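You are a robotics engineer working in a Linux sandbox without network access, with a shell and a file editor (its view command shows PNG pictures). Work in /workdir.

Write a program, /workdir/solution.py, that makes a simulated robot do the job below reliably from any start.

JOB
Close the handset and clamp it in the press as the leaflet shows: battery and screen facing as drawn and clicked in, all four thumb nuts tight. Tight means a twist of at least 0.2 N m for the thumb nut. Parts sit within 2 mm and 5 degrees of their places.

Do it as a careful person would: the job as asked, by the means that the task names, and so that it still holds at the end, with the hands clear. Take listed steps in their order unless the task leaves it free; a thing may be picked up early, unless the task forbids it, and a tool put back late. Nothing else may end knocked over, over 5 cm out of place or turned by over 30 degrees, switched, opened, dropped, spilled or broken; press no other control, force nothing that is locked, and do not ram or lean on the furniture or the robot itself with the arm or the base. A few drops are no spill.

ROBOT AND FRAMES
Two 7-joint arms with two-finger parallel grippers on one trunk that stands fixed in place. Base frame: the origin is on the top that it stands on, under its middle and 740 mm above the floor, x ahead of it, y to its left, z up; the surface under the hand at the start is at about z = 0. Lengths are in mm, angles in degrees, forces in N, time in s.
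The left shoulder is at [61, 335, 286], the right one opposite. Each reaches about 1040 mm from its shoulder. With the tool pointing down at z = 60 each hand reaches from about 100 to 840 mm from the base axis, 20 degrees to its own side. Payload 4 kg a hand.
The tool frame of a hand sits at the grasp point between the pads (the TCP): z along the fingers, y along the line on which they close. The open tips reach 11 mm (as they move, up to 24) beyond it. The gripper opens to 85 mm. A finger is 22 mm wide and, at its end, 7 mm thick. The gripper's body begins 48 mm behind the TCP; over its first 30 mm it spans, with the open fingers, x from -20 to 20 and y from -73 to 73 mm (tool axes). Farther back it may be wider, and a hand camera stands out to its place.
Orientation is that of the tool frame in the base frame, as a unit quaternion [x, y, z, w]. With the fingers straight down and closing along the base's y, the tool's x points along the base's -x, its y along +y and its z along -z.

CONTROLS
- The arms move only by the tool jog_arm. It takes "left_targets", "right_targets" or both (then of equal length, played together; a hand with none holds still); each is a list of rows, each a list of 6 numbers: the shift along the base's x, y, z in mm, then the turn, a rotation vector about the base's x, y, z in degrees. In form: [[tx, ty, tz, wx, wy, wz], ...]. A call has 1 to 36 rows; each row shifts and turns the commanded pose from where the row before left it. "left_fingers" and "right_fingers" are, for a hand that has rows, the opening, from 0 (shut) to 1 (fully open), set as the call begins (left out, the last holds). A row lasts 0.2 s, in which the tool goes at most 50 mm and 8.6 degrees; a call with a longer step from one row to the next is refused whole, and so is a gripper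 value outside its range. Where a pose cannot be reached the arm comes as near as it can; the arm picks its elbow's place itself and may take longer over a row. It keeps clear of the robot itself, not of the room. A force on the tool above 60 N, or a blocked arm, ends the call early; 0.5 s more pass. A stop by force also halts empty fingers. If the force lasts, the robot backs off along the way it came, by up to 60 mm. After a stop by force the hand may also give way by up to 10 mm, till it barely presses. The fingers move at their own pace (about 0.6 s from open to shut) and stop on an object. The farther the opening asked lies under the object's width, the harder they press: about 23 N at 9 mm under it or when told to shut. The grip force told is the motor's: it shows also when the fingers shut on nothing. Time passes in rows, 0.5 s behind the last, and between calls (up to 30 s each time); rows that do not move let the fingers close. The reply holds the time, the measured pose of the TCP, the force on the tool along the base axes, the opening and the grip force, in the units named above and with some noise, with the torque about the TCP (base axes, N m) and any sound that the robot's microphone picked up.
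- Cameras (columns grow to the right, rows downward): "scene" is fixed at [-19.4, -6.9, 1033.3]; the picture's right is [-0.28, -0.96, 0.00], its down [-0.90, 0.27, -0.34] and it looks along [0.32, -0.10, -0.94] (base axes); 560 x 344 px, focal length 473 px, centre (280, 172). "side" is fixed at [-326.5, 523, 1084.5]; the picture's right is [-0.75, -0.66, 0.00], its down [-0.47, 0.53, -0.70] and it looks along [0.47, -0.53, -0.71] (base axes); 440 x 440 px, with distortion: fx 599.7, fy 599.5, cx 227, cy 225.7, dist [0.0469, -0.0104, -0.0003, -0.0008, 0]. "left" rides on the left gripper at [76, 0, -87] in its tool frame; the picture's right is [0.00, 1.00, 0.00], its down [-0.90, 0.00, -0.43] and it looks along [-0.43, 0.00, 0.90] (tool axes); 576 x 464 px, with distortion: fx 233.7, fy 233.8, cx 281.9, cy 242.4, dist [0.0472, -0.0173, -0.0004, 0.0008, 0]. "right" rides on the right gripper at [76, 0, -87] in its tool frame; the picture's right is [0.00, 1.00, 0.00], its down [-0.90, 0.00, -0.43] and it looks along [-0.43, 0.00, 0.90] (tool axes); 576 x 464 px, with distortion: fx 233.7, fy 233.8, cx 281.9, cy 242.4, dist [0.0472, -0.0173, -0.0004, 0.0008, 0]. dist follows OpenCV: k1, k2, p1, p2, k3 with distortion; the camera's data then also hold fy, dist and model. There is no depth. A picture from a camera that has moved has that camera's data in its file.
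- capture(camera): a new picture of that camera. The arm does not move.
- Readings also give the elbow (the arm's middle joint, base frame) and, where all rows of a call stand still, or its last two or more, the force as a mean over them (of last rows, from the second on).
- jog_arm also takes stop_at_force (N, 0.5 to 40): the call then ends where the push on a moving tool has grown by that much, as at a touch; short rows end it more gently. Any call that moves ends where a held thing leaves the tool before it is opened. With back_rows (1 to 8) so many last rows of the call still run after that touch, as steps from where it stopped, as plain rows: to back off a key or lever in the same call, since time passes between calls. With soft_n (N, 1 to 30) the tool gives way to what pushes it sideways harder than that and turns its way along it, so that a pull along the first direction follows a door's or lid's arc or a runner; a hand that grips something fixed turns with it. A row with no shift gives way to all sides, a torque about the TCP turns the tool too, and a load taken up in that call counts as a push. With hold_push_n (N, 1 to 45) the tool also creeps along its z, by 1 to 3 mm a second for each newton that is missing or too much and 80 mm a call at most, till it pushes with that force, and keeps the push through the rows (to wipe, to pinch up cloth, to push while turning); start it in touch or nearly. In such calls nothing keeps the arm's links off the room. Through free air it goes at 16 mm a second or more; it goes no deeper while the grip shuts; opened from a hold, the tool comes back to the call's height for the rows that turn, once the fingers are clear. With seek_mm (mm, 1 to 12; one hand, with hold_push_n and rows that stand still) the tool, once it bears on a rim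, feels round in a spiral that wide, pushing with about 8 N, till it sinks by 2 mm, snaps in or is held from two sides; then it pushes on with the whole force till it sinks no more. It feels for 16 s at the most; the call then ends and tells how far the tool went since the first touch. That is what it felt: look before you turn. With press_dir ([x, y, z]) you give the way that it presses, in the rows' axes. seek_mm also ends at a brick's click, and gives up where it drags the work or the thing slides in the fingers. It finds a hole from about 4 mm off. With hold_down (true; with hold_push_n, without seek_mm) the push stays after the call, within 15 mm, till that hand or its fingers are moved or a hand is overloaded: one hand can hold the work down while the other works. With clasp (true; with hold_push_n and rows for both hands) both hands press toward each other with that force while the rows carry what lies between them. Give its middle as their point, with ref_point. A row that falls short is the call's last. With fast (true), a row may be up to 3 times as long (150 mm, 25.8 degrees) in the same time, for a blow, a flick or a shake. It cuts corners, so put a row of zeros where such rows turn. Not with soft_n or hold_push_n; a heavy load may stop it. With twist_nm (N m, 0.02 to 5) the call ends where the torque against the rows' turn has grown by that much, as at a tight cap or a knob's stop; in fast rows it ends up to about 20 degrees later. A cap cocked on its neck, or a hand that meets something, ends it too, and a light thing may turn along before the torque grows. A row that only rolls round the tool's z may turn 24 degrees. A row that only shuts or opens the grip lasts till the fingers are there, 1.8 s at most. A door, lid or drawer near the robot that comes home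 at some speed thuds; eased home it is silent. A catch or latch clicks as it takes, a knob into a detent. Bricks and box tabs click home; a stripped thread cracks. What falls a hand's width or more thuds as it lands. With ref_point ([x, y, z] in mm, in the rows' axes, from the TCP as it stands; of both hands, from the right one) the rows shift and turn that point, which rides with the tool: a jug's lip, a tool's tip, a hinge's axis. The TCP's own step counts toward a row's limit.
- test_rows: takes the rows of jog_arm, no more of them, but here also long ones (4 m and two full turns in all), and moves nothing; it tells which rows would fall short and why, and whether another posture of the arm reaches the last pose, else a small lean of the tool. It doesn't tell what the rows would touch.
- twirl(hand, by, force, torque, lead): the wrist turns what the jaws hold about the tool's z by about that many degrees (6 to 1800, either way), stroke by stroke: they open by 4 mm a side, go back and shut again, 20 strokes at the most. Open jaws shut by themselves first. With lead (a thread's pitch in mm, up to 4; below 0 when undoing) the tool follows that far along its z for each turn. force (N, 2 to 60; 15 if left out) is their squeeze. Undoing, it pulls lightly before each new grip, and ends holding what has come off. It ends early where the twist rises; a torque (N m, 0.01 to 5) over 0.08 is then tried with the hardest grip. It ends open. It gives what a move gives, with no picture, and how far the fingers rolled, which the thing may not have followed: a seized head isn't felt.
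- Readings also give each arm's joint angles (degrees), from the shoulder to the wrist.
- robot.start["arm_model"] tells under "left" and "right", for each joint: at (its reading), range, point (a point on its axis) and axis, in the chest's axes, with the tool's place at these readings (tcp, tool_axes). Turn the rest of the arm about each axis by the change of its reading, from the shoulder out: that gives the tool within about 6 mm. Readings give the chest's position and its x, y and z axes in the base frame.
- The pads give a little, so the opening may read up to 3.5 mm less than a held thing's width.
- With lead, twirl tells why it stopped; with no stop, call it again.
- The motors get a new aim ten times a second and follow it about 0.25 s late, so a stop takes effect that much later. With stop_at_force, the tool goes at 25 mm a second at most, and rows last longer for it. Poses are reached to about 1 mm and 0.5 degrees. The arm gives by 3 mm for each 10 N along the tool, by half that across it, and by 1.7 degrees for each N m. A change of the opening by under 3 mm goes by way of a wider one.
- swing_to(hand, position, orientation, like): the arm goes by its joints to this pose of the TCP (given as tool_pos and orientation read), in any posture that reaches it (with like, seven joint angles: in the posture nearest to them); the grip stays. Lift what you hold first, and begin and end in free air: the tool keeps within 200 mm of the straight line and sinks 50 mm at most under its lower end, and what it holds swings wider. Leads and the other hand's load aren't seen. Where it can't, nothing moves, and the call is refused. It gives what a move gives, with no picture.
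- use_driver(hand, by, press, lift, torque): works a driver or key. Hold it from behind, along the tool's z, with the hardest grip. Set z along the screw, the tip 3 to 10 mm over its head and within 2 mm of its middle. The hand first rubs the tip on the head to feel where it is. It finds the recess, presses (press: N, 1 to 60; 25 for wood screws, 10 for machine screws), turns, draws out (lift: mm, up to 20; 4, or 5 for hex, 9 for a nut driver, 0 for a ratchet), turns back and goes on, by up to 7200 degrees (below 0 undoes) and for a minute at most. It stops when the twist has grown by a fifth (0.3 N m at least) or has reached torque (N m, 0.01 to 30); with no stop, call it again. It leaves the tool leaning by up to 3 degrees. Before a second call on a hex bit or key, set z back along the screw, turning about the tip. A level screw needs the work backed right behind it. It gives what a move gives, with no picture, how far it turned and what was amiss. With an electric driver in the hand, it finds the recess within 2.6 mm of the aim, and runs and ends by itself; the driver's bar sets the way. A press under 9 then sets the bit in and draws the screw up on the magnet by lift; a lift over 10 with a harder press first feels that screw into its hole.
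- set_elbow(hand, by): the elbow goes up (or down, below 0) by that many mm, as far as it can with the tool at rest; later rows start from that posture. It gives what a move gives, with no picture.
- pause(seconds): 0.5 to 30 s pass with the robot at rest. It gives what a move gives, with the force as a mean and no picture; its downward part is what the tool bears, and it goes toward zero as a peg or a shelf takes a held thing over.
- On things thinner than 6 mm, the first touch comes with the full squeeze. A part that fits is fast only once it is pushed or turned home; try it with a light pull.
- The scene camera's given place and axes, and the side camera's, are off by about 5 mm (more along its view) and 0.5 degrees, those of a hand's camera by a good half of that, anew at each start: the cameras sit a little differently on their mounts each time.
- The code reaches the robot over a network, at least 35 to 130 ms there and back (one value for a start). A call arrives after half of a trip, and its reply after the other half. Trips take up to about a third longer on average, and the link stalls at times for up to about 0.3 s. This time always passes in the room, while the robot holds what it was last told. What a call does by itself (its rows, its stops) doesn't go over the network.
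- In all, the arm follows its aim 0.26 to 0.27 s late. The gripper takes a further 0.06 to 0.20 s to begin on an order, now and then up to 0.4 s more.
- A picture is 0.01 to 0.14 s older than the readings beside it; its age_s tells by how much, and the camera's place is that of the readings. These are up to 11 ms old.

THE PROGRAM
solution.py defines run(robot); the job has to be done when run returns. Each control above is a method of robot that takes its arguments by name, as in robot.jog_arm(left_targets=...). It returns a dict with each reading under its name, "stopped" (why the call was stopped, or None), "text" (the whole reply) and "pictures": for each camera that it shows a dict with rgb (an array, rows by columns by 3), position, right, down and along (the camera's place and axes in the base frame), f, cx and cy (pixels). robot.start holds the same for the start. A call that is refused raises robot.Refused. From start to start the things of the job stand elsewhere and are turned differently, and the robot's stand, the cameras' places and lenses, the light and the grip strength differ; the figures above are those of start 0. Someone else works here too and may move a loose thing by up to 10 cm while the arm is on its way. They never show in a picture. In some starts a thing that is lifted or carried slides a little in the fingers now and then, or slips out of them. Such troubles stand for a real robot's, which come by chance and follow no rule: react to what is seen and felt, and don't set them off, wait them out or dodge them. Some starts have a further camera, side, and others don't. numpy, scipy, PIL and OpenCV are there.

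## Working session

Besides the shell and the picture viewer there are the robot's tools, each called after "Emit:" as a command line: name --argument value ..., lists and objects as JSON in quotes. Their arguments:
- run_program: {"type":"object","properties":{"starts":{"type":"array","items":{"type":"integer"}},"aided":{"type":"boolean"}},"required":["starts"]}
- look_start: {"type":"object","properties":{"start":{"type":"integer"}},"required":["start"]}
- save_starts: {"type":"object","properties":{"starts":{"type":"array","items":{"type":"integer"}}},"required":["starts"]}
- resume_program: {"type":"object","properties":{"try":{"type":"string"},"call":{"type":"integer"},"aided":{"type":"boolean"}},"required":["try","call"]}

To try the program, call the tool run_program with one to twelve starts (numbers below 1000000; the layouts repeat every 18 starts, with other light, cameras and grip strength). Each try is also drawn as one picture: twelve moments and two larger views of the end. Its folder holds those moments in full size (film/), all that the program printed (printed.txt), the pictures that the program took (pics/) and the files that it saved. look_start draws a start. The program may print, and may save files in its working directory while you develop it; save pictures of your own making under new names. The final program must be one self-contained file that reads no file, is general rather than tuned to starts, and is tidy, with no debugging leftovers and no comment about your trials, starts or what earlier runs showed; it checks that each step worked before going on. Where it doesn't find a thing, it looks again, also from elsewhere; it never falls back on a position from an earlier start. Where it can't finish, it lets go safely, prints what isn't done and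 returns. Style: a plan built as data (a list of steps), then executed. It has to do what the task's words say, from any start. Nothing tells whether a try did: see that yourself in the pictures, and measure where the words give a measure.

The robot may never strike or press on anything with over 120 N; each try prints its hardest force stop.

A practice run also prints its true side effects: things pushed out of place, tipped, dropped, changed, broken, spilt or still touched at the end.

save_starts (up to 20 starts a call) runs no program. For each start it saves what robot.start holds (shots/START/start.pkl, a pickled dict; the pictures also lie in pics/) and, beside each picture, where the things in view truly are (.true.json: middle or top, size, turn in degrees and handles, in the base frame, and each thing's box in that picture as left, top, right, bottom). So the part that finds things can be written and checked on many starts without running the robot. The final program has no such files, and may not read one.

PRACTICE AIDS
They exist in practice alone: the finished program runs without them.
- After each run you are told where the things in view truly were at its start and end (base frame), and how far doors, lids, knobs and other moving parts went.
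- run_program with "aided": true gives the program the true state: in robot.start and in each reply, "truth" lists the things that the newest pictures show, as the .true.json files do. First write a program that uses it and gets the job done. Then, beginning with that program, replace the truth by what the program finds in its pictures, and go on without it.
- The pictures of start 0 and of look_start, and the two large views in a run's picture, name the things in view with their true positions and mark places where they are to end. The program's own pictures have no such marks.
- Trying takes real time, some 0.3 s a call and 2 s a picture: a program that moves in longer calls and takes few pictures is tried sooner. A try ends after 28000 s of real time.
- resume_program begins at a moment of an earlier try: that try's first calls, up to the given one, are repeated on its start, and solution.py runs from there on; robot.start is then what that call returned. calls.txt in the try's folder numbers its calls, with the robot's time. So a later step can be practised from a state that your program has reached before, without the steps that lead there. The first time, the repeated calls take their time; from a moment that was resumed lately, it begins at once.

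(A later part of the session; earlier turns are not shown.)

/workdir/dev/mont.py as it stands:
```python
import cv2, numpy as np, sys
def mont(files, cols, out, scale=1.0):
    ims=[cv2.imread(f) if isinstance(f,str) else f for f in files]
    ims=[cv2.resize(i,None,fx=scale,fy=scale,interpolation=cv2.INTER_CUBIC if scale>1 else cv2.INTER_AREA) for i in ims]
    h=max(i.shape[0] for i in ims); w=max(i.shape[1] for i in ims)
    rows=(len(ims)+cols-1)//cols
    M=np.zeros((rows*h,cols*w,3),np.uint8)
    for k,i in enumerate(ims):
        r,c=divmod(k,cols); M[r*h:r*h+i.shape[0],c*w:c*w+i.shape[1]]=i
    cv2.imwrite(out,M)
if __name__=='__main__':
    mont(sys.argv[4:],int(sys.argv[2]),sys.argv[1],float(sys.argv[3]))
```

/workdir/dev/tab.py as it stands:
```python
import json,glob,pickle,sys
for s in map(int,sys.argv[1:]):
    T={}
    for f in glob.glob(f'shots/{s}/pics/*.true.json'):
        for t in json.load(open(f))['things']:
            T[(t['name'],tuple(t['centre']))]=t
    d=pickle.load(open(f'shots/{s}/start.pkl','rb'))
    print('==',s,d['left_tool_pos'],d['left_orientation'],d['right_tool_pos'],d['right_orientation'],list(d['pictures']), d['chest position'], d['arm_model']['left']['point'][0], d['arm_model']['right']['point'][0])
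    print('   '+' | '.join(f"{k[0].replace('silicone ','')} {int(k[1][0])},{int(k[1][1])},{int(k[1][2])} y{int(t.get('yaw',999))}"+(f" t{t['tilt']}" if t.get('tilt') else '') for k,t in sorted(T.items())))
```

```bash
cd /workdir; python dev/tab.py $(seq 0 17) | cut -c1-900; ls runs/005_start2 runs/007_start2 runs/008_start2; ls shots/2 shots/2/pics
```

```text
== 0 [538.6, 72.1, 289.0] [0.0, 1.0, 0.0, 0.0] [535.4, -454.5, 288.2] [-0.001, 1.0, 0.0, 0.001] ['scene', 'right', 'left', 'side'] [0.1, 0.0, 285.8] [60.0, 330.0, -128.3] [60.0, -330.0, -128.3]
   blue pad 278,20,16 y-87 | leaflet 614,-105,133 y-90 | long battery 342,188,16 y-87 | new screen 273,110,16 y-87 | open handset 425,28,17 y-87 | press base 345,-105,25 y-90 | press plate 403,-300,22 y-99 | red pad 420,118,17 y-87 | stop sleeve 194,-283,7 y82 t90 | stop sleeve 262,-195,15 y-117 | stop sleeve 286,-304,15 y47 | stop sleeve 447,-417,10 y-161 | thumb nut 106,-137,8 y-44 | thumb nut 147,-311,8 y63 | thumb nut 169,-84,8 y9 | thumb nut 225,-401,13 y144
== 1 [376.2, -3.8, 256.4] [0.0, 1.0, 0.0, 0.0] [395.6, -460.2, 291.6] [0.0, 1.0, 0.0, 0.0] ['scene', 'right', 'left', 'side'] [0.0, 0.1, 285.9] [60.0, 330.0, -128.3] [60.0, -330.0, -128.3]
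   blue pad 140,-22,16 y-89 | leaflet 564,-155,133 y-90 | long battery 210,144,16 y-89 | new screen 138,68,16 y-89 | open handset 287,-20,17 y-89 | press base 295,-155,25 y-90 | press plate 357,-336,22 y-109 | red pad 285,70,17 y-89 | stop sleeve 3,-433,10 y-37 | stop sleeve 80,-445,10 y-30 | stop sleeve 129,-162,10 y15 | stop sleeve 221,-403,15 y93 | thumb nut 119,-200,8 y176 | thumb nut 196,-306,13 y46 | thumb nut 364,-465,8 y108 t4 | thumb nut 417,-179,8 y-142
== 2 [459.1, 23.2, 247.1] [0.0, 1.0, 0.0, 0.0] [498.6, -373.7, 312.8] [-0.001, 1.0, 0.0, 0.001] ['scene', 'right', 'left', 'side'] [-0.0, 0.2, 285.8] [60.0, 330.0, -128.3] [60.0, -330.0, -128.3]
   blue pad 280,15,16 y-90 | leaflet 614,-105,133 y-90 | long battery 353,180,16 y-90 | new screen 280,105,16 y-90 | open handset 427,15,17 y-90 | press base 345,-105,25 y-90 | press plate 423,-290,22 y-90 | red pad 427,105,17 y-90 | stop sleeve 188,-134,10 y162 | stop sleeve 231,-89,10 y86 | stop sleeve 345,-384,15 y-23 | stop sleeve 465,-101,10 y-85 | thumb nut 117,-103,8 y-161 | thumb nut 152,-236,8 y83 | thumb nut 185,-82,8 y17 | thumb nut 240,-293,13 y-108
== 3 [438.3, 139.3, 316.0] [-0.001, 1.0, -0.001, 0.001] [469.3, -274.5, 299.7] [0.0, 1.0, 0.0, 0.001] ['scene', 'right', 'left', 'side'] [0.1, 0.1, 285.7] [60.0, 330.0, -128.3] [60.0, -330.0, -128.3]
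   blue pad 280,15,16 y-90 | leaflet 614,-105,133 y-90 | long battery 353,180,16 y-90 | new screen 280,105,16 y-90 | open handset 427,15,17 y-90 | press base 345,-105,25 y-90 | press plate 423,-290,22 y-90 | red pad 427,105,17 y-90 | stop sleeve 108,-162,10 y37 | stop sleeve 155,-233,10 y50 | stop sleeve 194,-69,10 y126 | stop sleeve 309,-389,15 y-144 | thumb nut 90,-207,8 y116 | thumb nut 136,-87,8 y127 | thumb nut 265,-414,10 y17 t37 | thumb nut 481,-135,8 y-51
== 4 [444.7, 116.8, 318.8] [0.0, 1.0, 0.0, 0.0] [454.3, -298.6, 296.2] [0.0, 1.0, 0.0, 0.0] ['scene', 'right', 'left', 'side'] [0.2, 0.1, 285.7] [60.0, 330.0, -128.3] [60.0, -330.0, -128.3]
   blue pad 239,31,16 y-89 | long battery 309,197,16 y-89 | new screen 237,121,16 y-89 | open handset 386,33,17 y-89 | parts board 353,-295,3 y-90 | press base 345,-105,25 y-90 | press plate 423,-290,22 y-90 | red pad 384,123,17 y-89 | stop sleeve 114,-391,10 y-77 | stop sleeve 184,-322,10 y92 | stop sleeve 187,-47,10 y-109 | stop sleeve 218,-87,10 y-148 | thumb nut 101,-176,8 y-21 | thumb nut 110,-115,8 y-92 | thumb nut 296,-284,13 y-8 | thumb nut 304,-343,13 y-162
== 5 [416.5, 195.0, 338.7] [0.0, 1.0, 0.0, 0.0] [434.6, -150.9, 276.9] [0.0, 1.0, 0.001, 0.001] ['scene', 'right', 'left', 'side'] [-0.1, 0.1, 285.7] [60.0, 330.0, -128.3] [60.0, -330.0, -128.3]
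   blue pad 226,69,16 y-88 | leaflet 564,-55,133 y-90 | long battery 295,236,16 y-88 | new screen 224,159,16 y-88 | open handset 373,73,17 y-88 | press base 295,-55,25 y-90 | press plate 373,-240,22 y-90 | red pad 371,163,17 y-88 | stop sleeve 98,-16,10 y-14 | stop sleeve 161,-13,10 y-117 | stop sleeve 195,-273,15 y61 | stop sleeve 408,-85,10 y-61 | thumb nut 21,-216,8 y-57 | thumb nut 109,-239,8 y-14 | thumb nut 109,-118,8 y86 | thumb nut 252,-253,13 y84
== 6 [456.0, 60.2, 260.6] [0.0, 1.0, 0.0, 0.0] [475.6, -408.3, 263.3] [0.0, 1.0, 0.001, 0.0] ['scene', 'right', 'left', 'side'] [-0.1, -0.1, 285.8] [60.0, 330.0, -128.3] [60.0, -330.0, -128.3]
   blue pad 230,15,16 y-90 | leaflet 567,-108,133 y-90 | long battery 303,180,16 y-90 | new screen 230,105,16 y-90 | open handset 377,15,17 y-90 | press base 295,-105,25 y-90 | press plate 373,-290,22 y-90 | red pad 377,105,17 y-90 | stop sleeve 50,-52,10 y142 | stop sleeve 159,-103,10 y167 | stop sleeve 327,-387,15 y-56 | stop sleeve 412,-373,15 y-28 | thumb nut 83,-132,8 y-138 | thumb nut 109,-201,8 y-159 | thumb nut 118,-48,8 y135 | thumb nut 193,-237,13 y-34
== 7 [376.1, -9.4, 250.7] [0.0, 1.0, 0.0, 0.0] [62.6, -677.0, 321.2] [0.0, 1.0, 0.0, 0.0] ['scene', 'right', 'left', 'side'] [-0.0, -0.1, 285.8] [60.0, 330.0, -128.3] [60.0, -330.0, -128.3]
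   blue pad 266,-274,16 y-89 | long battery 337,-109,16 y-89 | new screen 265,-184,16 y-89 | open handset 413,-273,17 y-89 | press base 345,-405,25 y-90 | press plate 423,-590,22 y-90 | red scrap tray 365,20,15 y-90 | red pad 412,-183,17 y-89 | stop sleeve 149,-615,10 y27 | stop sleeve 179,-344,10 y-5 | stop sleeve 392,-683,15 y116 | stop sleeve 465,-383,10 y91 | thumb nut 86,-688,8 y-174 | thumb nut 177,-459,8 y25 | thumb nut 222,-673,13 y114 | thumb nut 293,-560,13 y94
== 8 [454.8, 67.2, 244.2] [0.0, 1.0, 0.0, 0.0] [438.8, -320.6, 273.7] [0.0, 1.0, 0.0, 0.0] ['scene', 'right', 'left', 'side'] [-0.1, -0.1, 285.9] [60.0, 330.0, -128.3] [60.0, -330.0, -128.3]
   blue pad 253,91,16 y-93 | long battery 336,252,16 y-93 | new screen 259,181,16 y-93 | open handset 400,83,17 y-93 | parts board 331,159,7 y-93 | press base 345,-55,25 y-90 | press plate 370,-206,22 y77 | red pad 405,173,17 y-93 | stop sleeve 98,-241,10 y-19 | stop sleeve 108,-198,10 y-123 | stop sleeve 145,-186,10 y-32 | stop sleeve 367,-329,15 y-114 | thumb nut 171,-93,8 y27 | thumb nut 260,-244,13 y-174 | thumb nut 480,-9,8 y100 | thumb nut 485,-133,13 y114
== 9 [431.1, 160.2, 327.8] [0.0, 1.0, 0.0, 0.0] [421.0, -185.3, 322.0] [0.0, 1.0, 0.001, 0.001] ['scene', 'right', 'left', 'side'] [0.1, -0.2, 285.6] [60.0, 330.0, -128.3] [60.0, -330.0, -128.3]
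   blue pad 206,69,16 y-89 | leaflet 564,-55,133 y-90 | long battery 275,235,16 y-89 | new screen 204,159,16 y-89 | open handset 353,72,17 y-89 | press base 295,-55,25 y-90 | press plate 373,-240,22 y-90 | red pad 351,162,17 y-89 | stop sleeve 21,-255,10 y-77 | stop sleeve 269,-227,15 y69 | stop sleeve 432,-138,15 y107 | stop sleeve 437,-15,10 y-161 | thumb nut 94,-149,8 y176 | thumb nut 128,-52,8 y150 | thumb nut 176,-91,8 y-89 | thumb nut 419,-73,8 y-12
== 10 [462.1, 286.1, 287.3] [-0.001, 1.0, 0.0, 0.001] [440.8, -131.2, 321.2] [0.0, 1.0, 0.001, 0.001] ['scene', 'right', 'left', 'side'] [-0.0, -0.2, 286.1] [60.0, 330.0, -128.3] [60.0, -330.0, -128.3]
   blue pad 280,65,16 y-90 | leaflet 614,-55,133 y-90 | long battery 353,230,16 y-90 | new screen 280,155,16 y-90 | open handset 427,65,17 y-90 | press base 345,-55,25 y-90 | press plate 423,-240,22 y-90 | red pad 427,155,17 y-90 | stop sleeve 161,-57,10 y-142 | stop sleeve 193,-94,10 y41 | stop sleeve 268,-214,15 y-164 | stop sleeve 304,-260,15 y113 | thumb nut 119,39,8 y62 | thumb nut 256,-154,13 y88 | thumb nut 353,-336,13 y-125 | thumb nut 475,-58,8 y71
== 11 [457.7, 42.2, 265.9] [-0.001, 1.0, 0.0, 0.0] [486.3, -395.3, 247.8] [0.0, 1.0, 0.001, 0.0] ['scene', 'right', 'left', 'side'] [-0.0, -0.1, 285.8] [60.0, 330.0, -128.3] [60.0, -330.0, -128.3]
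   blue pad 240,23,16 y-90 | leaflet 614,-105,133 y-90 | long battery 314,188,16 y-90 | new screen 240,113,16 y-90 | open handset 387,22,17 y-90 | press base 345,-105,25 y-90 | press plate 417,-354,22 y28 | red pad 387,112,17 y-90 | stop sleeve 108,-168,10 y142 | stop sleeve 241,-195,15 y-75 | stop sleeve 390,-226,15 y57 | stop sleeve 438,-201,15 y88 | thumb nut 110,-220,8 y70 | thumb nut 202,-412,10 y-138 t26 | thumb nut 211,-84,8 y-36 | thumb nut 302,-379,13 y-82
== 12 [451.6, 86.4, 241.2] [0.0, 1.0, 0.0, 0.0] [382.0, -256.1, 346.3] [0.0, 1.0, 0.0, 0.001] ['scene', 'right', 'left', 'side'] [0.0, 0.0, 285.8] [60.0, 330.0, -128.3] [60.0, -330.0, -128.3]
   blue pad 231,83,16 y-94 | leaflet 614,-55,133 y-90 | long battery 315,243,16 y-94 | new screen 237,173,16 y-94 | open handset 378,73,17 y-94 | press base 345,-55,25 y-90 | press plate 419,-302,22 y-180 | red pad 384,163,17 y-94 | stop sleeve 225,-279,15 y107 | stop sleeve 298,-368,7 y178 t90 | stop sleeve 311,-191,15 y104 | stop sleeve 476,-56,10 y130 | thumb nut 77,-250,8 y20 | thumb nut 134,-98,8 y89 | thumb nut 240,-175,13 y7 | thumb nut 271,-314,13 y57
== 13 [430.3, 161.8, 295.3] [0.0, 1.0, 0.0, 0.0] [496.7, -221.3, 300.4] [0.0, 1.0, 0.001, 0.001] ['scene', 'right', 'left', 'side'] [0.0, -0.0, 285.7] [60.0, 330.0, -128.3] [60.0, -330.0, -128.3]
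   blue pad 230,65,16 y-90 | leaflet 567,-71,133 y-90 | long battery 303,230,16 y-90 | new screen 230,155,16 y-90 | open handset 377,65,17 y-90 | press base 295,-55,25 y-90 | press plate 361,-313,22 y8 | red pad 377,155,17 y-90 | stop sleeve 105,-164,10 y103 | stop sleeve 114,-128,10 y147 | stop sleeve 209,-183,15 y42 | stop sleeve 296,-156,15 y108 | thumb nut 88,-46,8 y47 | thumb nut 159,-85,8 y-46 | thumb nut 232,-284,13 y-155 | thumb nut 257,-195,13 y-73
== 14 [367.9, 79.0, 322.9] [-0.001, 1.0, 0.0, 0.0] [444.2, -313.3, 311.8] [0.0, 1.0, 0.0, 0.0] ['scene', 'right', 'left', 'side'] [0.1, -0.1, 285.7] [60.0, 330.0, -128.3] [60.0, -330.0, -128.3]
   blue pad 274,23,16 y-91 | long battery 348,188,16 y-91 | new screen 275,113,16 y-91 | open handset 421,22,17 y-91 | parts board 347,95,7 y-91 | press base 345,-105,25 y-90 | press plate 389,-300,22 y0 | red pad 422,112,17 y-91 | stop sleeve 98,-138,10 y26 | stop sleeve 106,-206,10 y140 | stop sleeve 204,-389,15 y-121 | stop sleeve 218,-109,10 y7 | thumb nut 127,-44,8 y53 | thumb nut 139,-132,8 y-26 | thumb nut 228,-252,13 y11 | thumb nut 298,-337,13 y-140
== 15 [375.6, -21.3, 276.8] [0.0, 1.0, 0.0, 0.0] [398.9, -483.6, 326.4] [0.0, 1.0, 0.001, 0.0] ['scene', 'right', 'left', 'side'] [-0.1, 0.1, 285.7] [60.0, 330.0, -128.3] [60.0, -330.0, -128.3]
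   blue pad 190,-81,16 y-88 | long battery 256,87,16 y-88 | new screen 186,9,16 y-88 | open handset 336,-76,17 y-88 | parts board 260,-6,7 y-88 | press base 345,-205,25 y-90 | press plate 409,-436,22 y-165 | red pad 333,14,17 y-88 | stop sleeve 134,-443,10 y-42 | stop sleeve 236,-197,10 y31 | stop sleeve 257,-411,15 y-7 | stop sleeve 455,-203,10 y-61 | thumb nut 122,-396,8 y59 | thumb nut 172,-236,8 y146 | thumb nut 215,-334,13 y176 | thumb nut 463,-108,8 y54
== 16 [536.7, -85.1, 292.2] [-0.001, 1.0, 0.0, 0.0] [64.9, -801.7, 277.0] [0.0, 1.0, 0.0, 0.0] ['scene', 'right', 'left', 'side'] [0.2, -0.0, 286.0] [60.0, 330.0, -128.3] [60.0, -330.0, -128.3]
   blue pad 237,-261,16 y-91 | long battery 313,-97,16 y-91 | new screen 239,-171,16 y-91 | open handset 384,-264,17 y-91 | press base 345,-405,25 y-90 | press plate 418,-648,22 y93 | red pad 386,-174,17 y-91 | stop sleeve 132,-579,10 y-157 | stop sleeve 143,-436,10 y88 | stop sleeve 185,-608,10 y-86 | stop sleeve 451,-361,10 y92 | thumb nut 99,-679,8 y-4 | thumb nut 111,-500,8 y114 | thumb nut 210,-432,8 y-59 | thumb nut 303,-510,13 y33 | yellow polishing cloth 137,-954,14 y999
== 17 [364.5, 92.5, 348.3] [0.0, 1.0, 0.0, 0.0] [527.5, -433.9, 251.2] [-0.001, 1.0, 0.0, 0.001] ['scene', 'right', 'left', 'side'] [-0.0, -0.2, 285.6] [60.0, 330.0, -128.3] [60.0, -330.0, -128.3]
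   blue pad 253,39,16 y-94 | long battery 338,198,16 y-94 | new screen 259,129,16 y-94 | open handset 400,28,17 y-94 | parts board 353,-295,3 y-90 | press base 345,-105,25 y-90 | press plate 411,-375,22 y100 | red pad 406,118,17 y-94 | stop sleeve 151,-171,10 y70 | stop sleeve 154,-338,10 y-8 | stop sleeve 171,-275,10 y-125 | stop sleeve 424,-280,15 y142 | thumb nut 111,-193,8 y94 | thumb nut 197,-188,10 y161 t24 | thumb nut 286,-268,13 y-104 | thumb nut 483,-185,13 y118
runs/005_start2:
arm.pkl
bat.pkl
bat.png
blue.pkl
blue.png
cal0.pkl
cal0.png
cal1.pkl
cal1.png
cal2.pkl
cal2.png
cal3.pkl
cal3.png
cal4.pkl
cal4.png
cal5.pkl
cal5.png
cal6.pkl
cal6.png
cal7.pkl
cal7.png
calls.txt
film
film.png
hand.pkl
hand.png
hand2.pkl
hand2.png
nut.pkl
nut.png
pics
plate.pkl
plate.png
printed.txt
scr.pkl
scr.png
shut.pkl
shut.png
solution.py

runs/007_start2:
bat_held.pkl
bat_held.png
bat_over.pkl
bat_over.png
bat_placed.pkl
bat_placed.png
bat_pushed.pkl
bat_pushed.png
blue_held.pkl
blue_held.png
blue_over.pkl
blue_over.png
blue_placed.pkl
blue_placed.png
calls.txt
film
film.png
hand_held.pkl
hand_held.png
hand_over.pkl
hand_over.png
hand_placed.pkl
hand_placed.png
pics
printed.txt
scr_held.pkl
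scr_held.png
scr_over.pkl
scr_over.png
scr_placed.pkl
scr_placed.png
scr_pushed.pkl
scr_pushed.png
solution.py

runs/008_start2:
calls.txt
film
film.png
nut_before.pkl
nut_before.png
nut_held.pkl
nut_held.png
nut_over.pkl
nut_over.png
pics
plate_held.pkl
plate_held.png
plate_over.pkl
plate_over.png
plate_placed.pkl
plate_placed.png
printed.txt
red_placed.pkl
red_placed.png
s0_before.pkl
s0_before.png
s0_held.pkl
s0_held.png
s0_over.pkl
s0_over.png
s1_before.pkl
s1_before.png
s1_held.pkl
s1_held.png
s1_over.pkl
s1_over.png
s2_before.pkl
s2_before.png
s2_held.pkl
s2_held.png
s2_over.pkl
s2_over.png
s3_before.pkl
s3_before.png
s3_held.pkl
s3_held.png
s3_over.pkl
s3_over.png
sleeves.pkl
sleeves.png
solution.py
shots/2:
pics
start.pkl

shots/2/pics:
000_left.json
000_left.png
000_left.true.json
000_right.json
000_right.png
000_right.true.json
000_scene.json
000_scene.png
000_scene.true.json
000_side.json
000_side.png
000_side.true.json
```

View /workdir/start0/pics/000_scene.png

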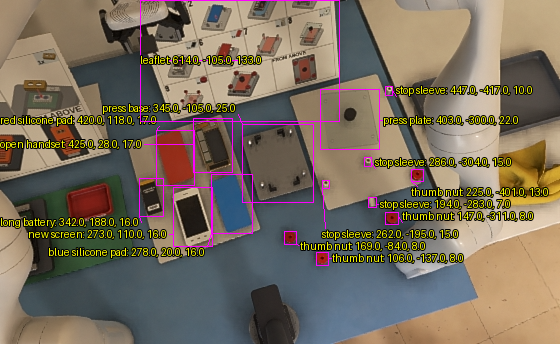

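```bash
cd /workdir; python dev/mont.py dev/a.png 3 1.0 runs/005_start2/{cal0,cal1,hand,nut,plate,scr}.png; python dev/mont.py dev/b.png 3 1.0 runs/008_start2/{s0_before,s0_held,s0_over,nut_before,nut_over,plate_over}.png; python dev/mont.py dev/c.png 3 1.0 $(for i in 0 1 2 3 4 5 6 7 8 9 10 11; do echo shots/$i/pics/000_scene.png; done)
```

```text
(no output)
```

View /workdir/dev/a.png

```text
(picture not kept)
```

View /workdir/dev/b.png

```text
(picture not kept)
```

View /workdir/dev/c.png

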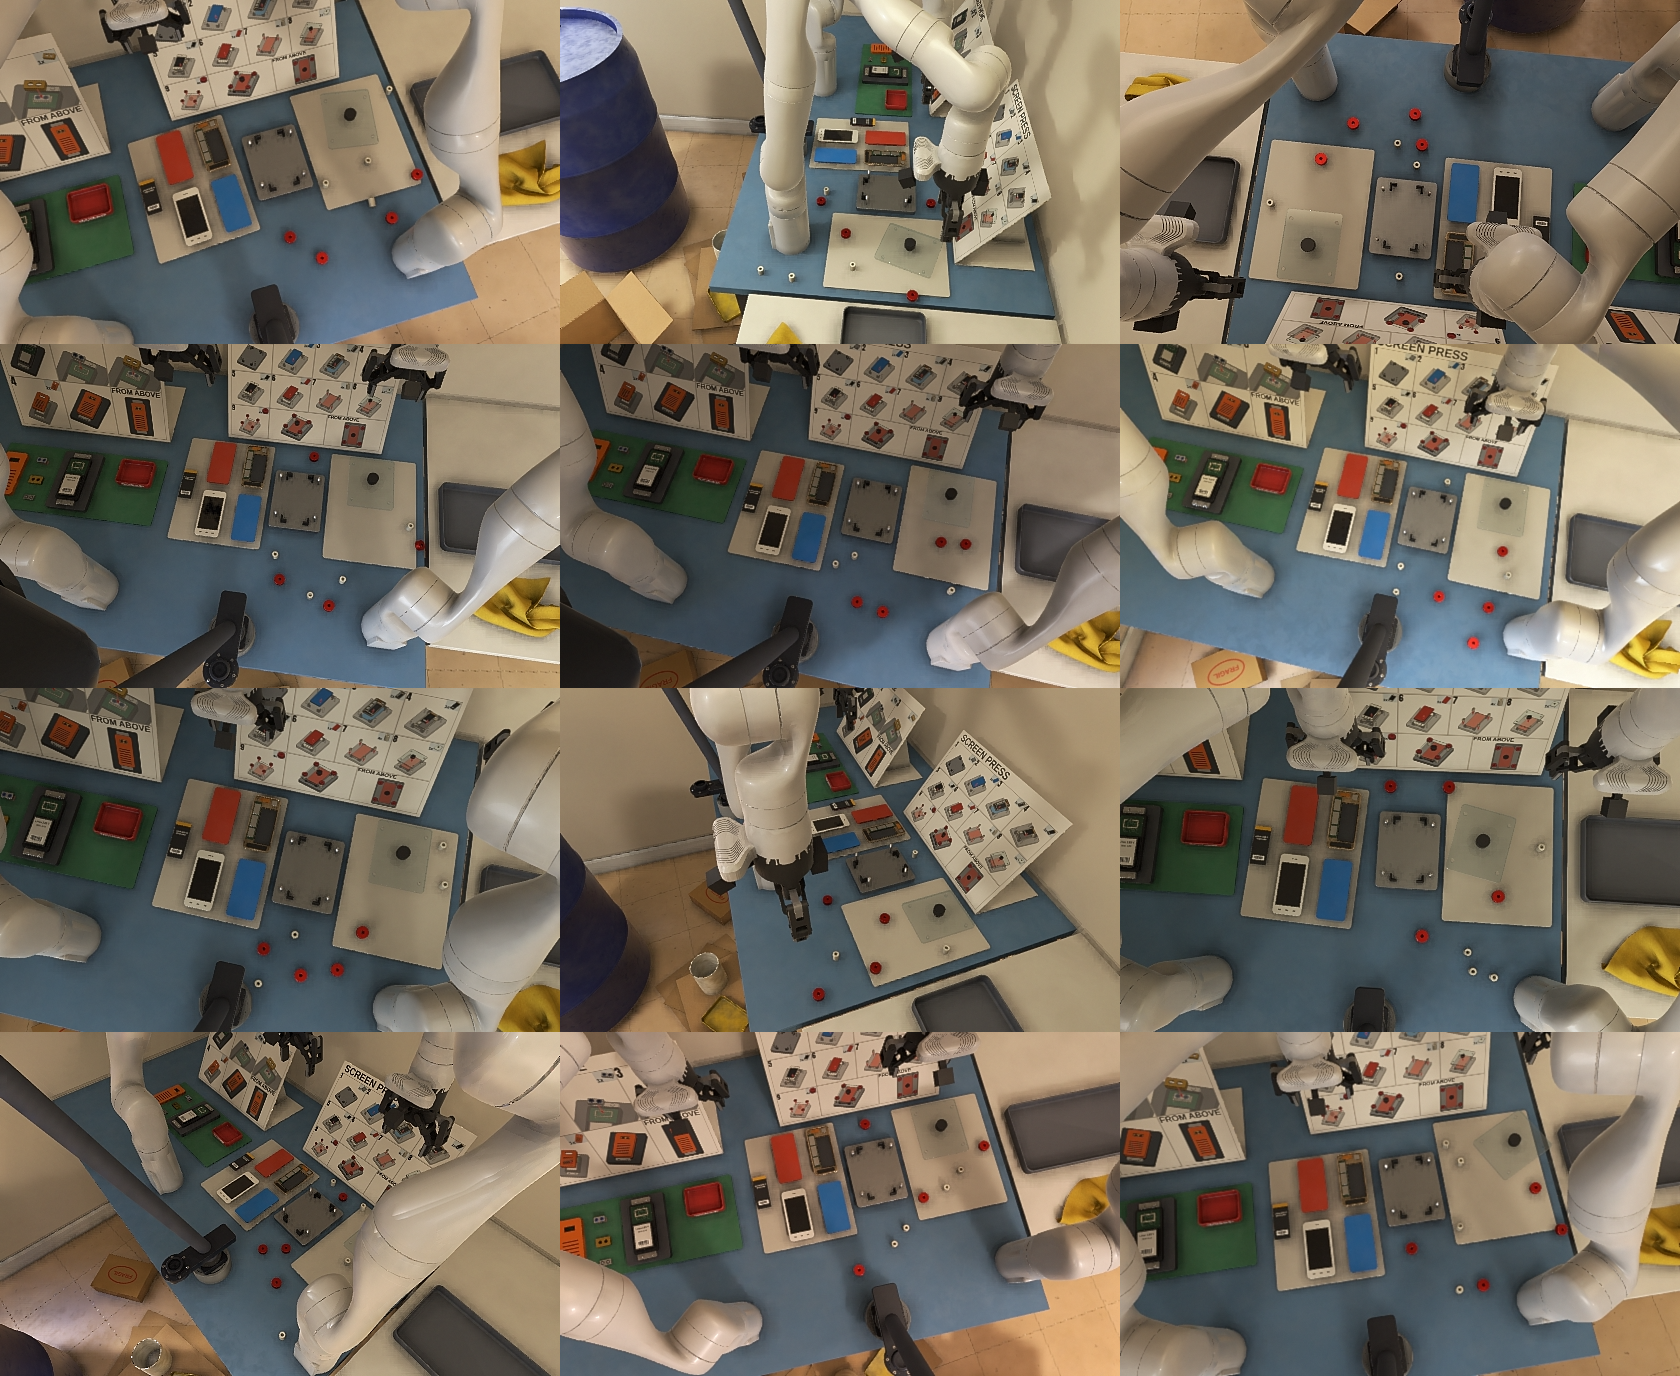

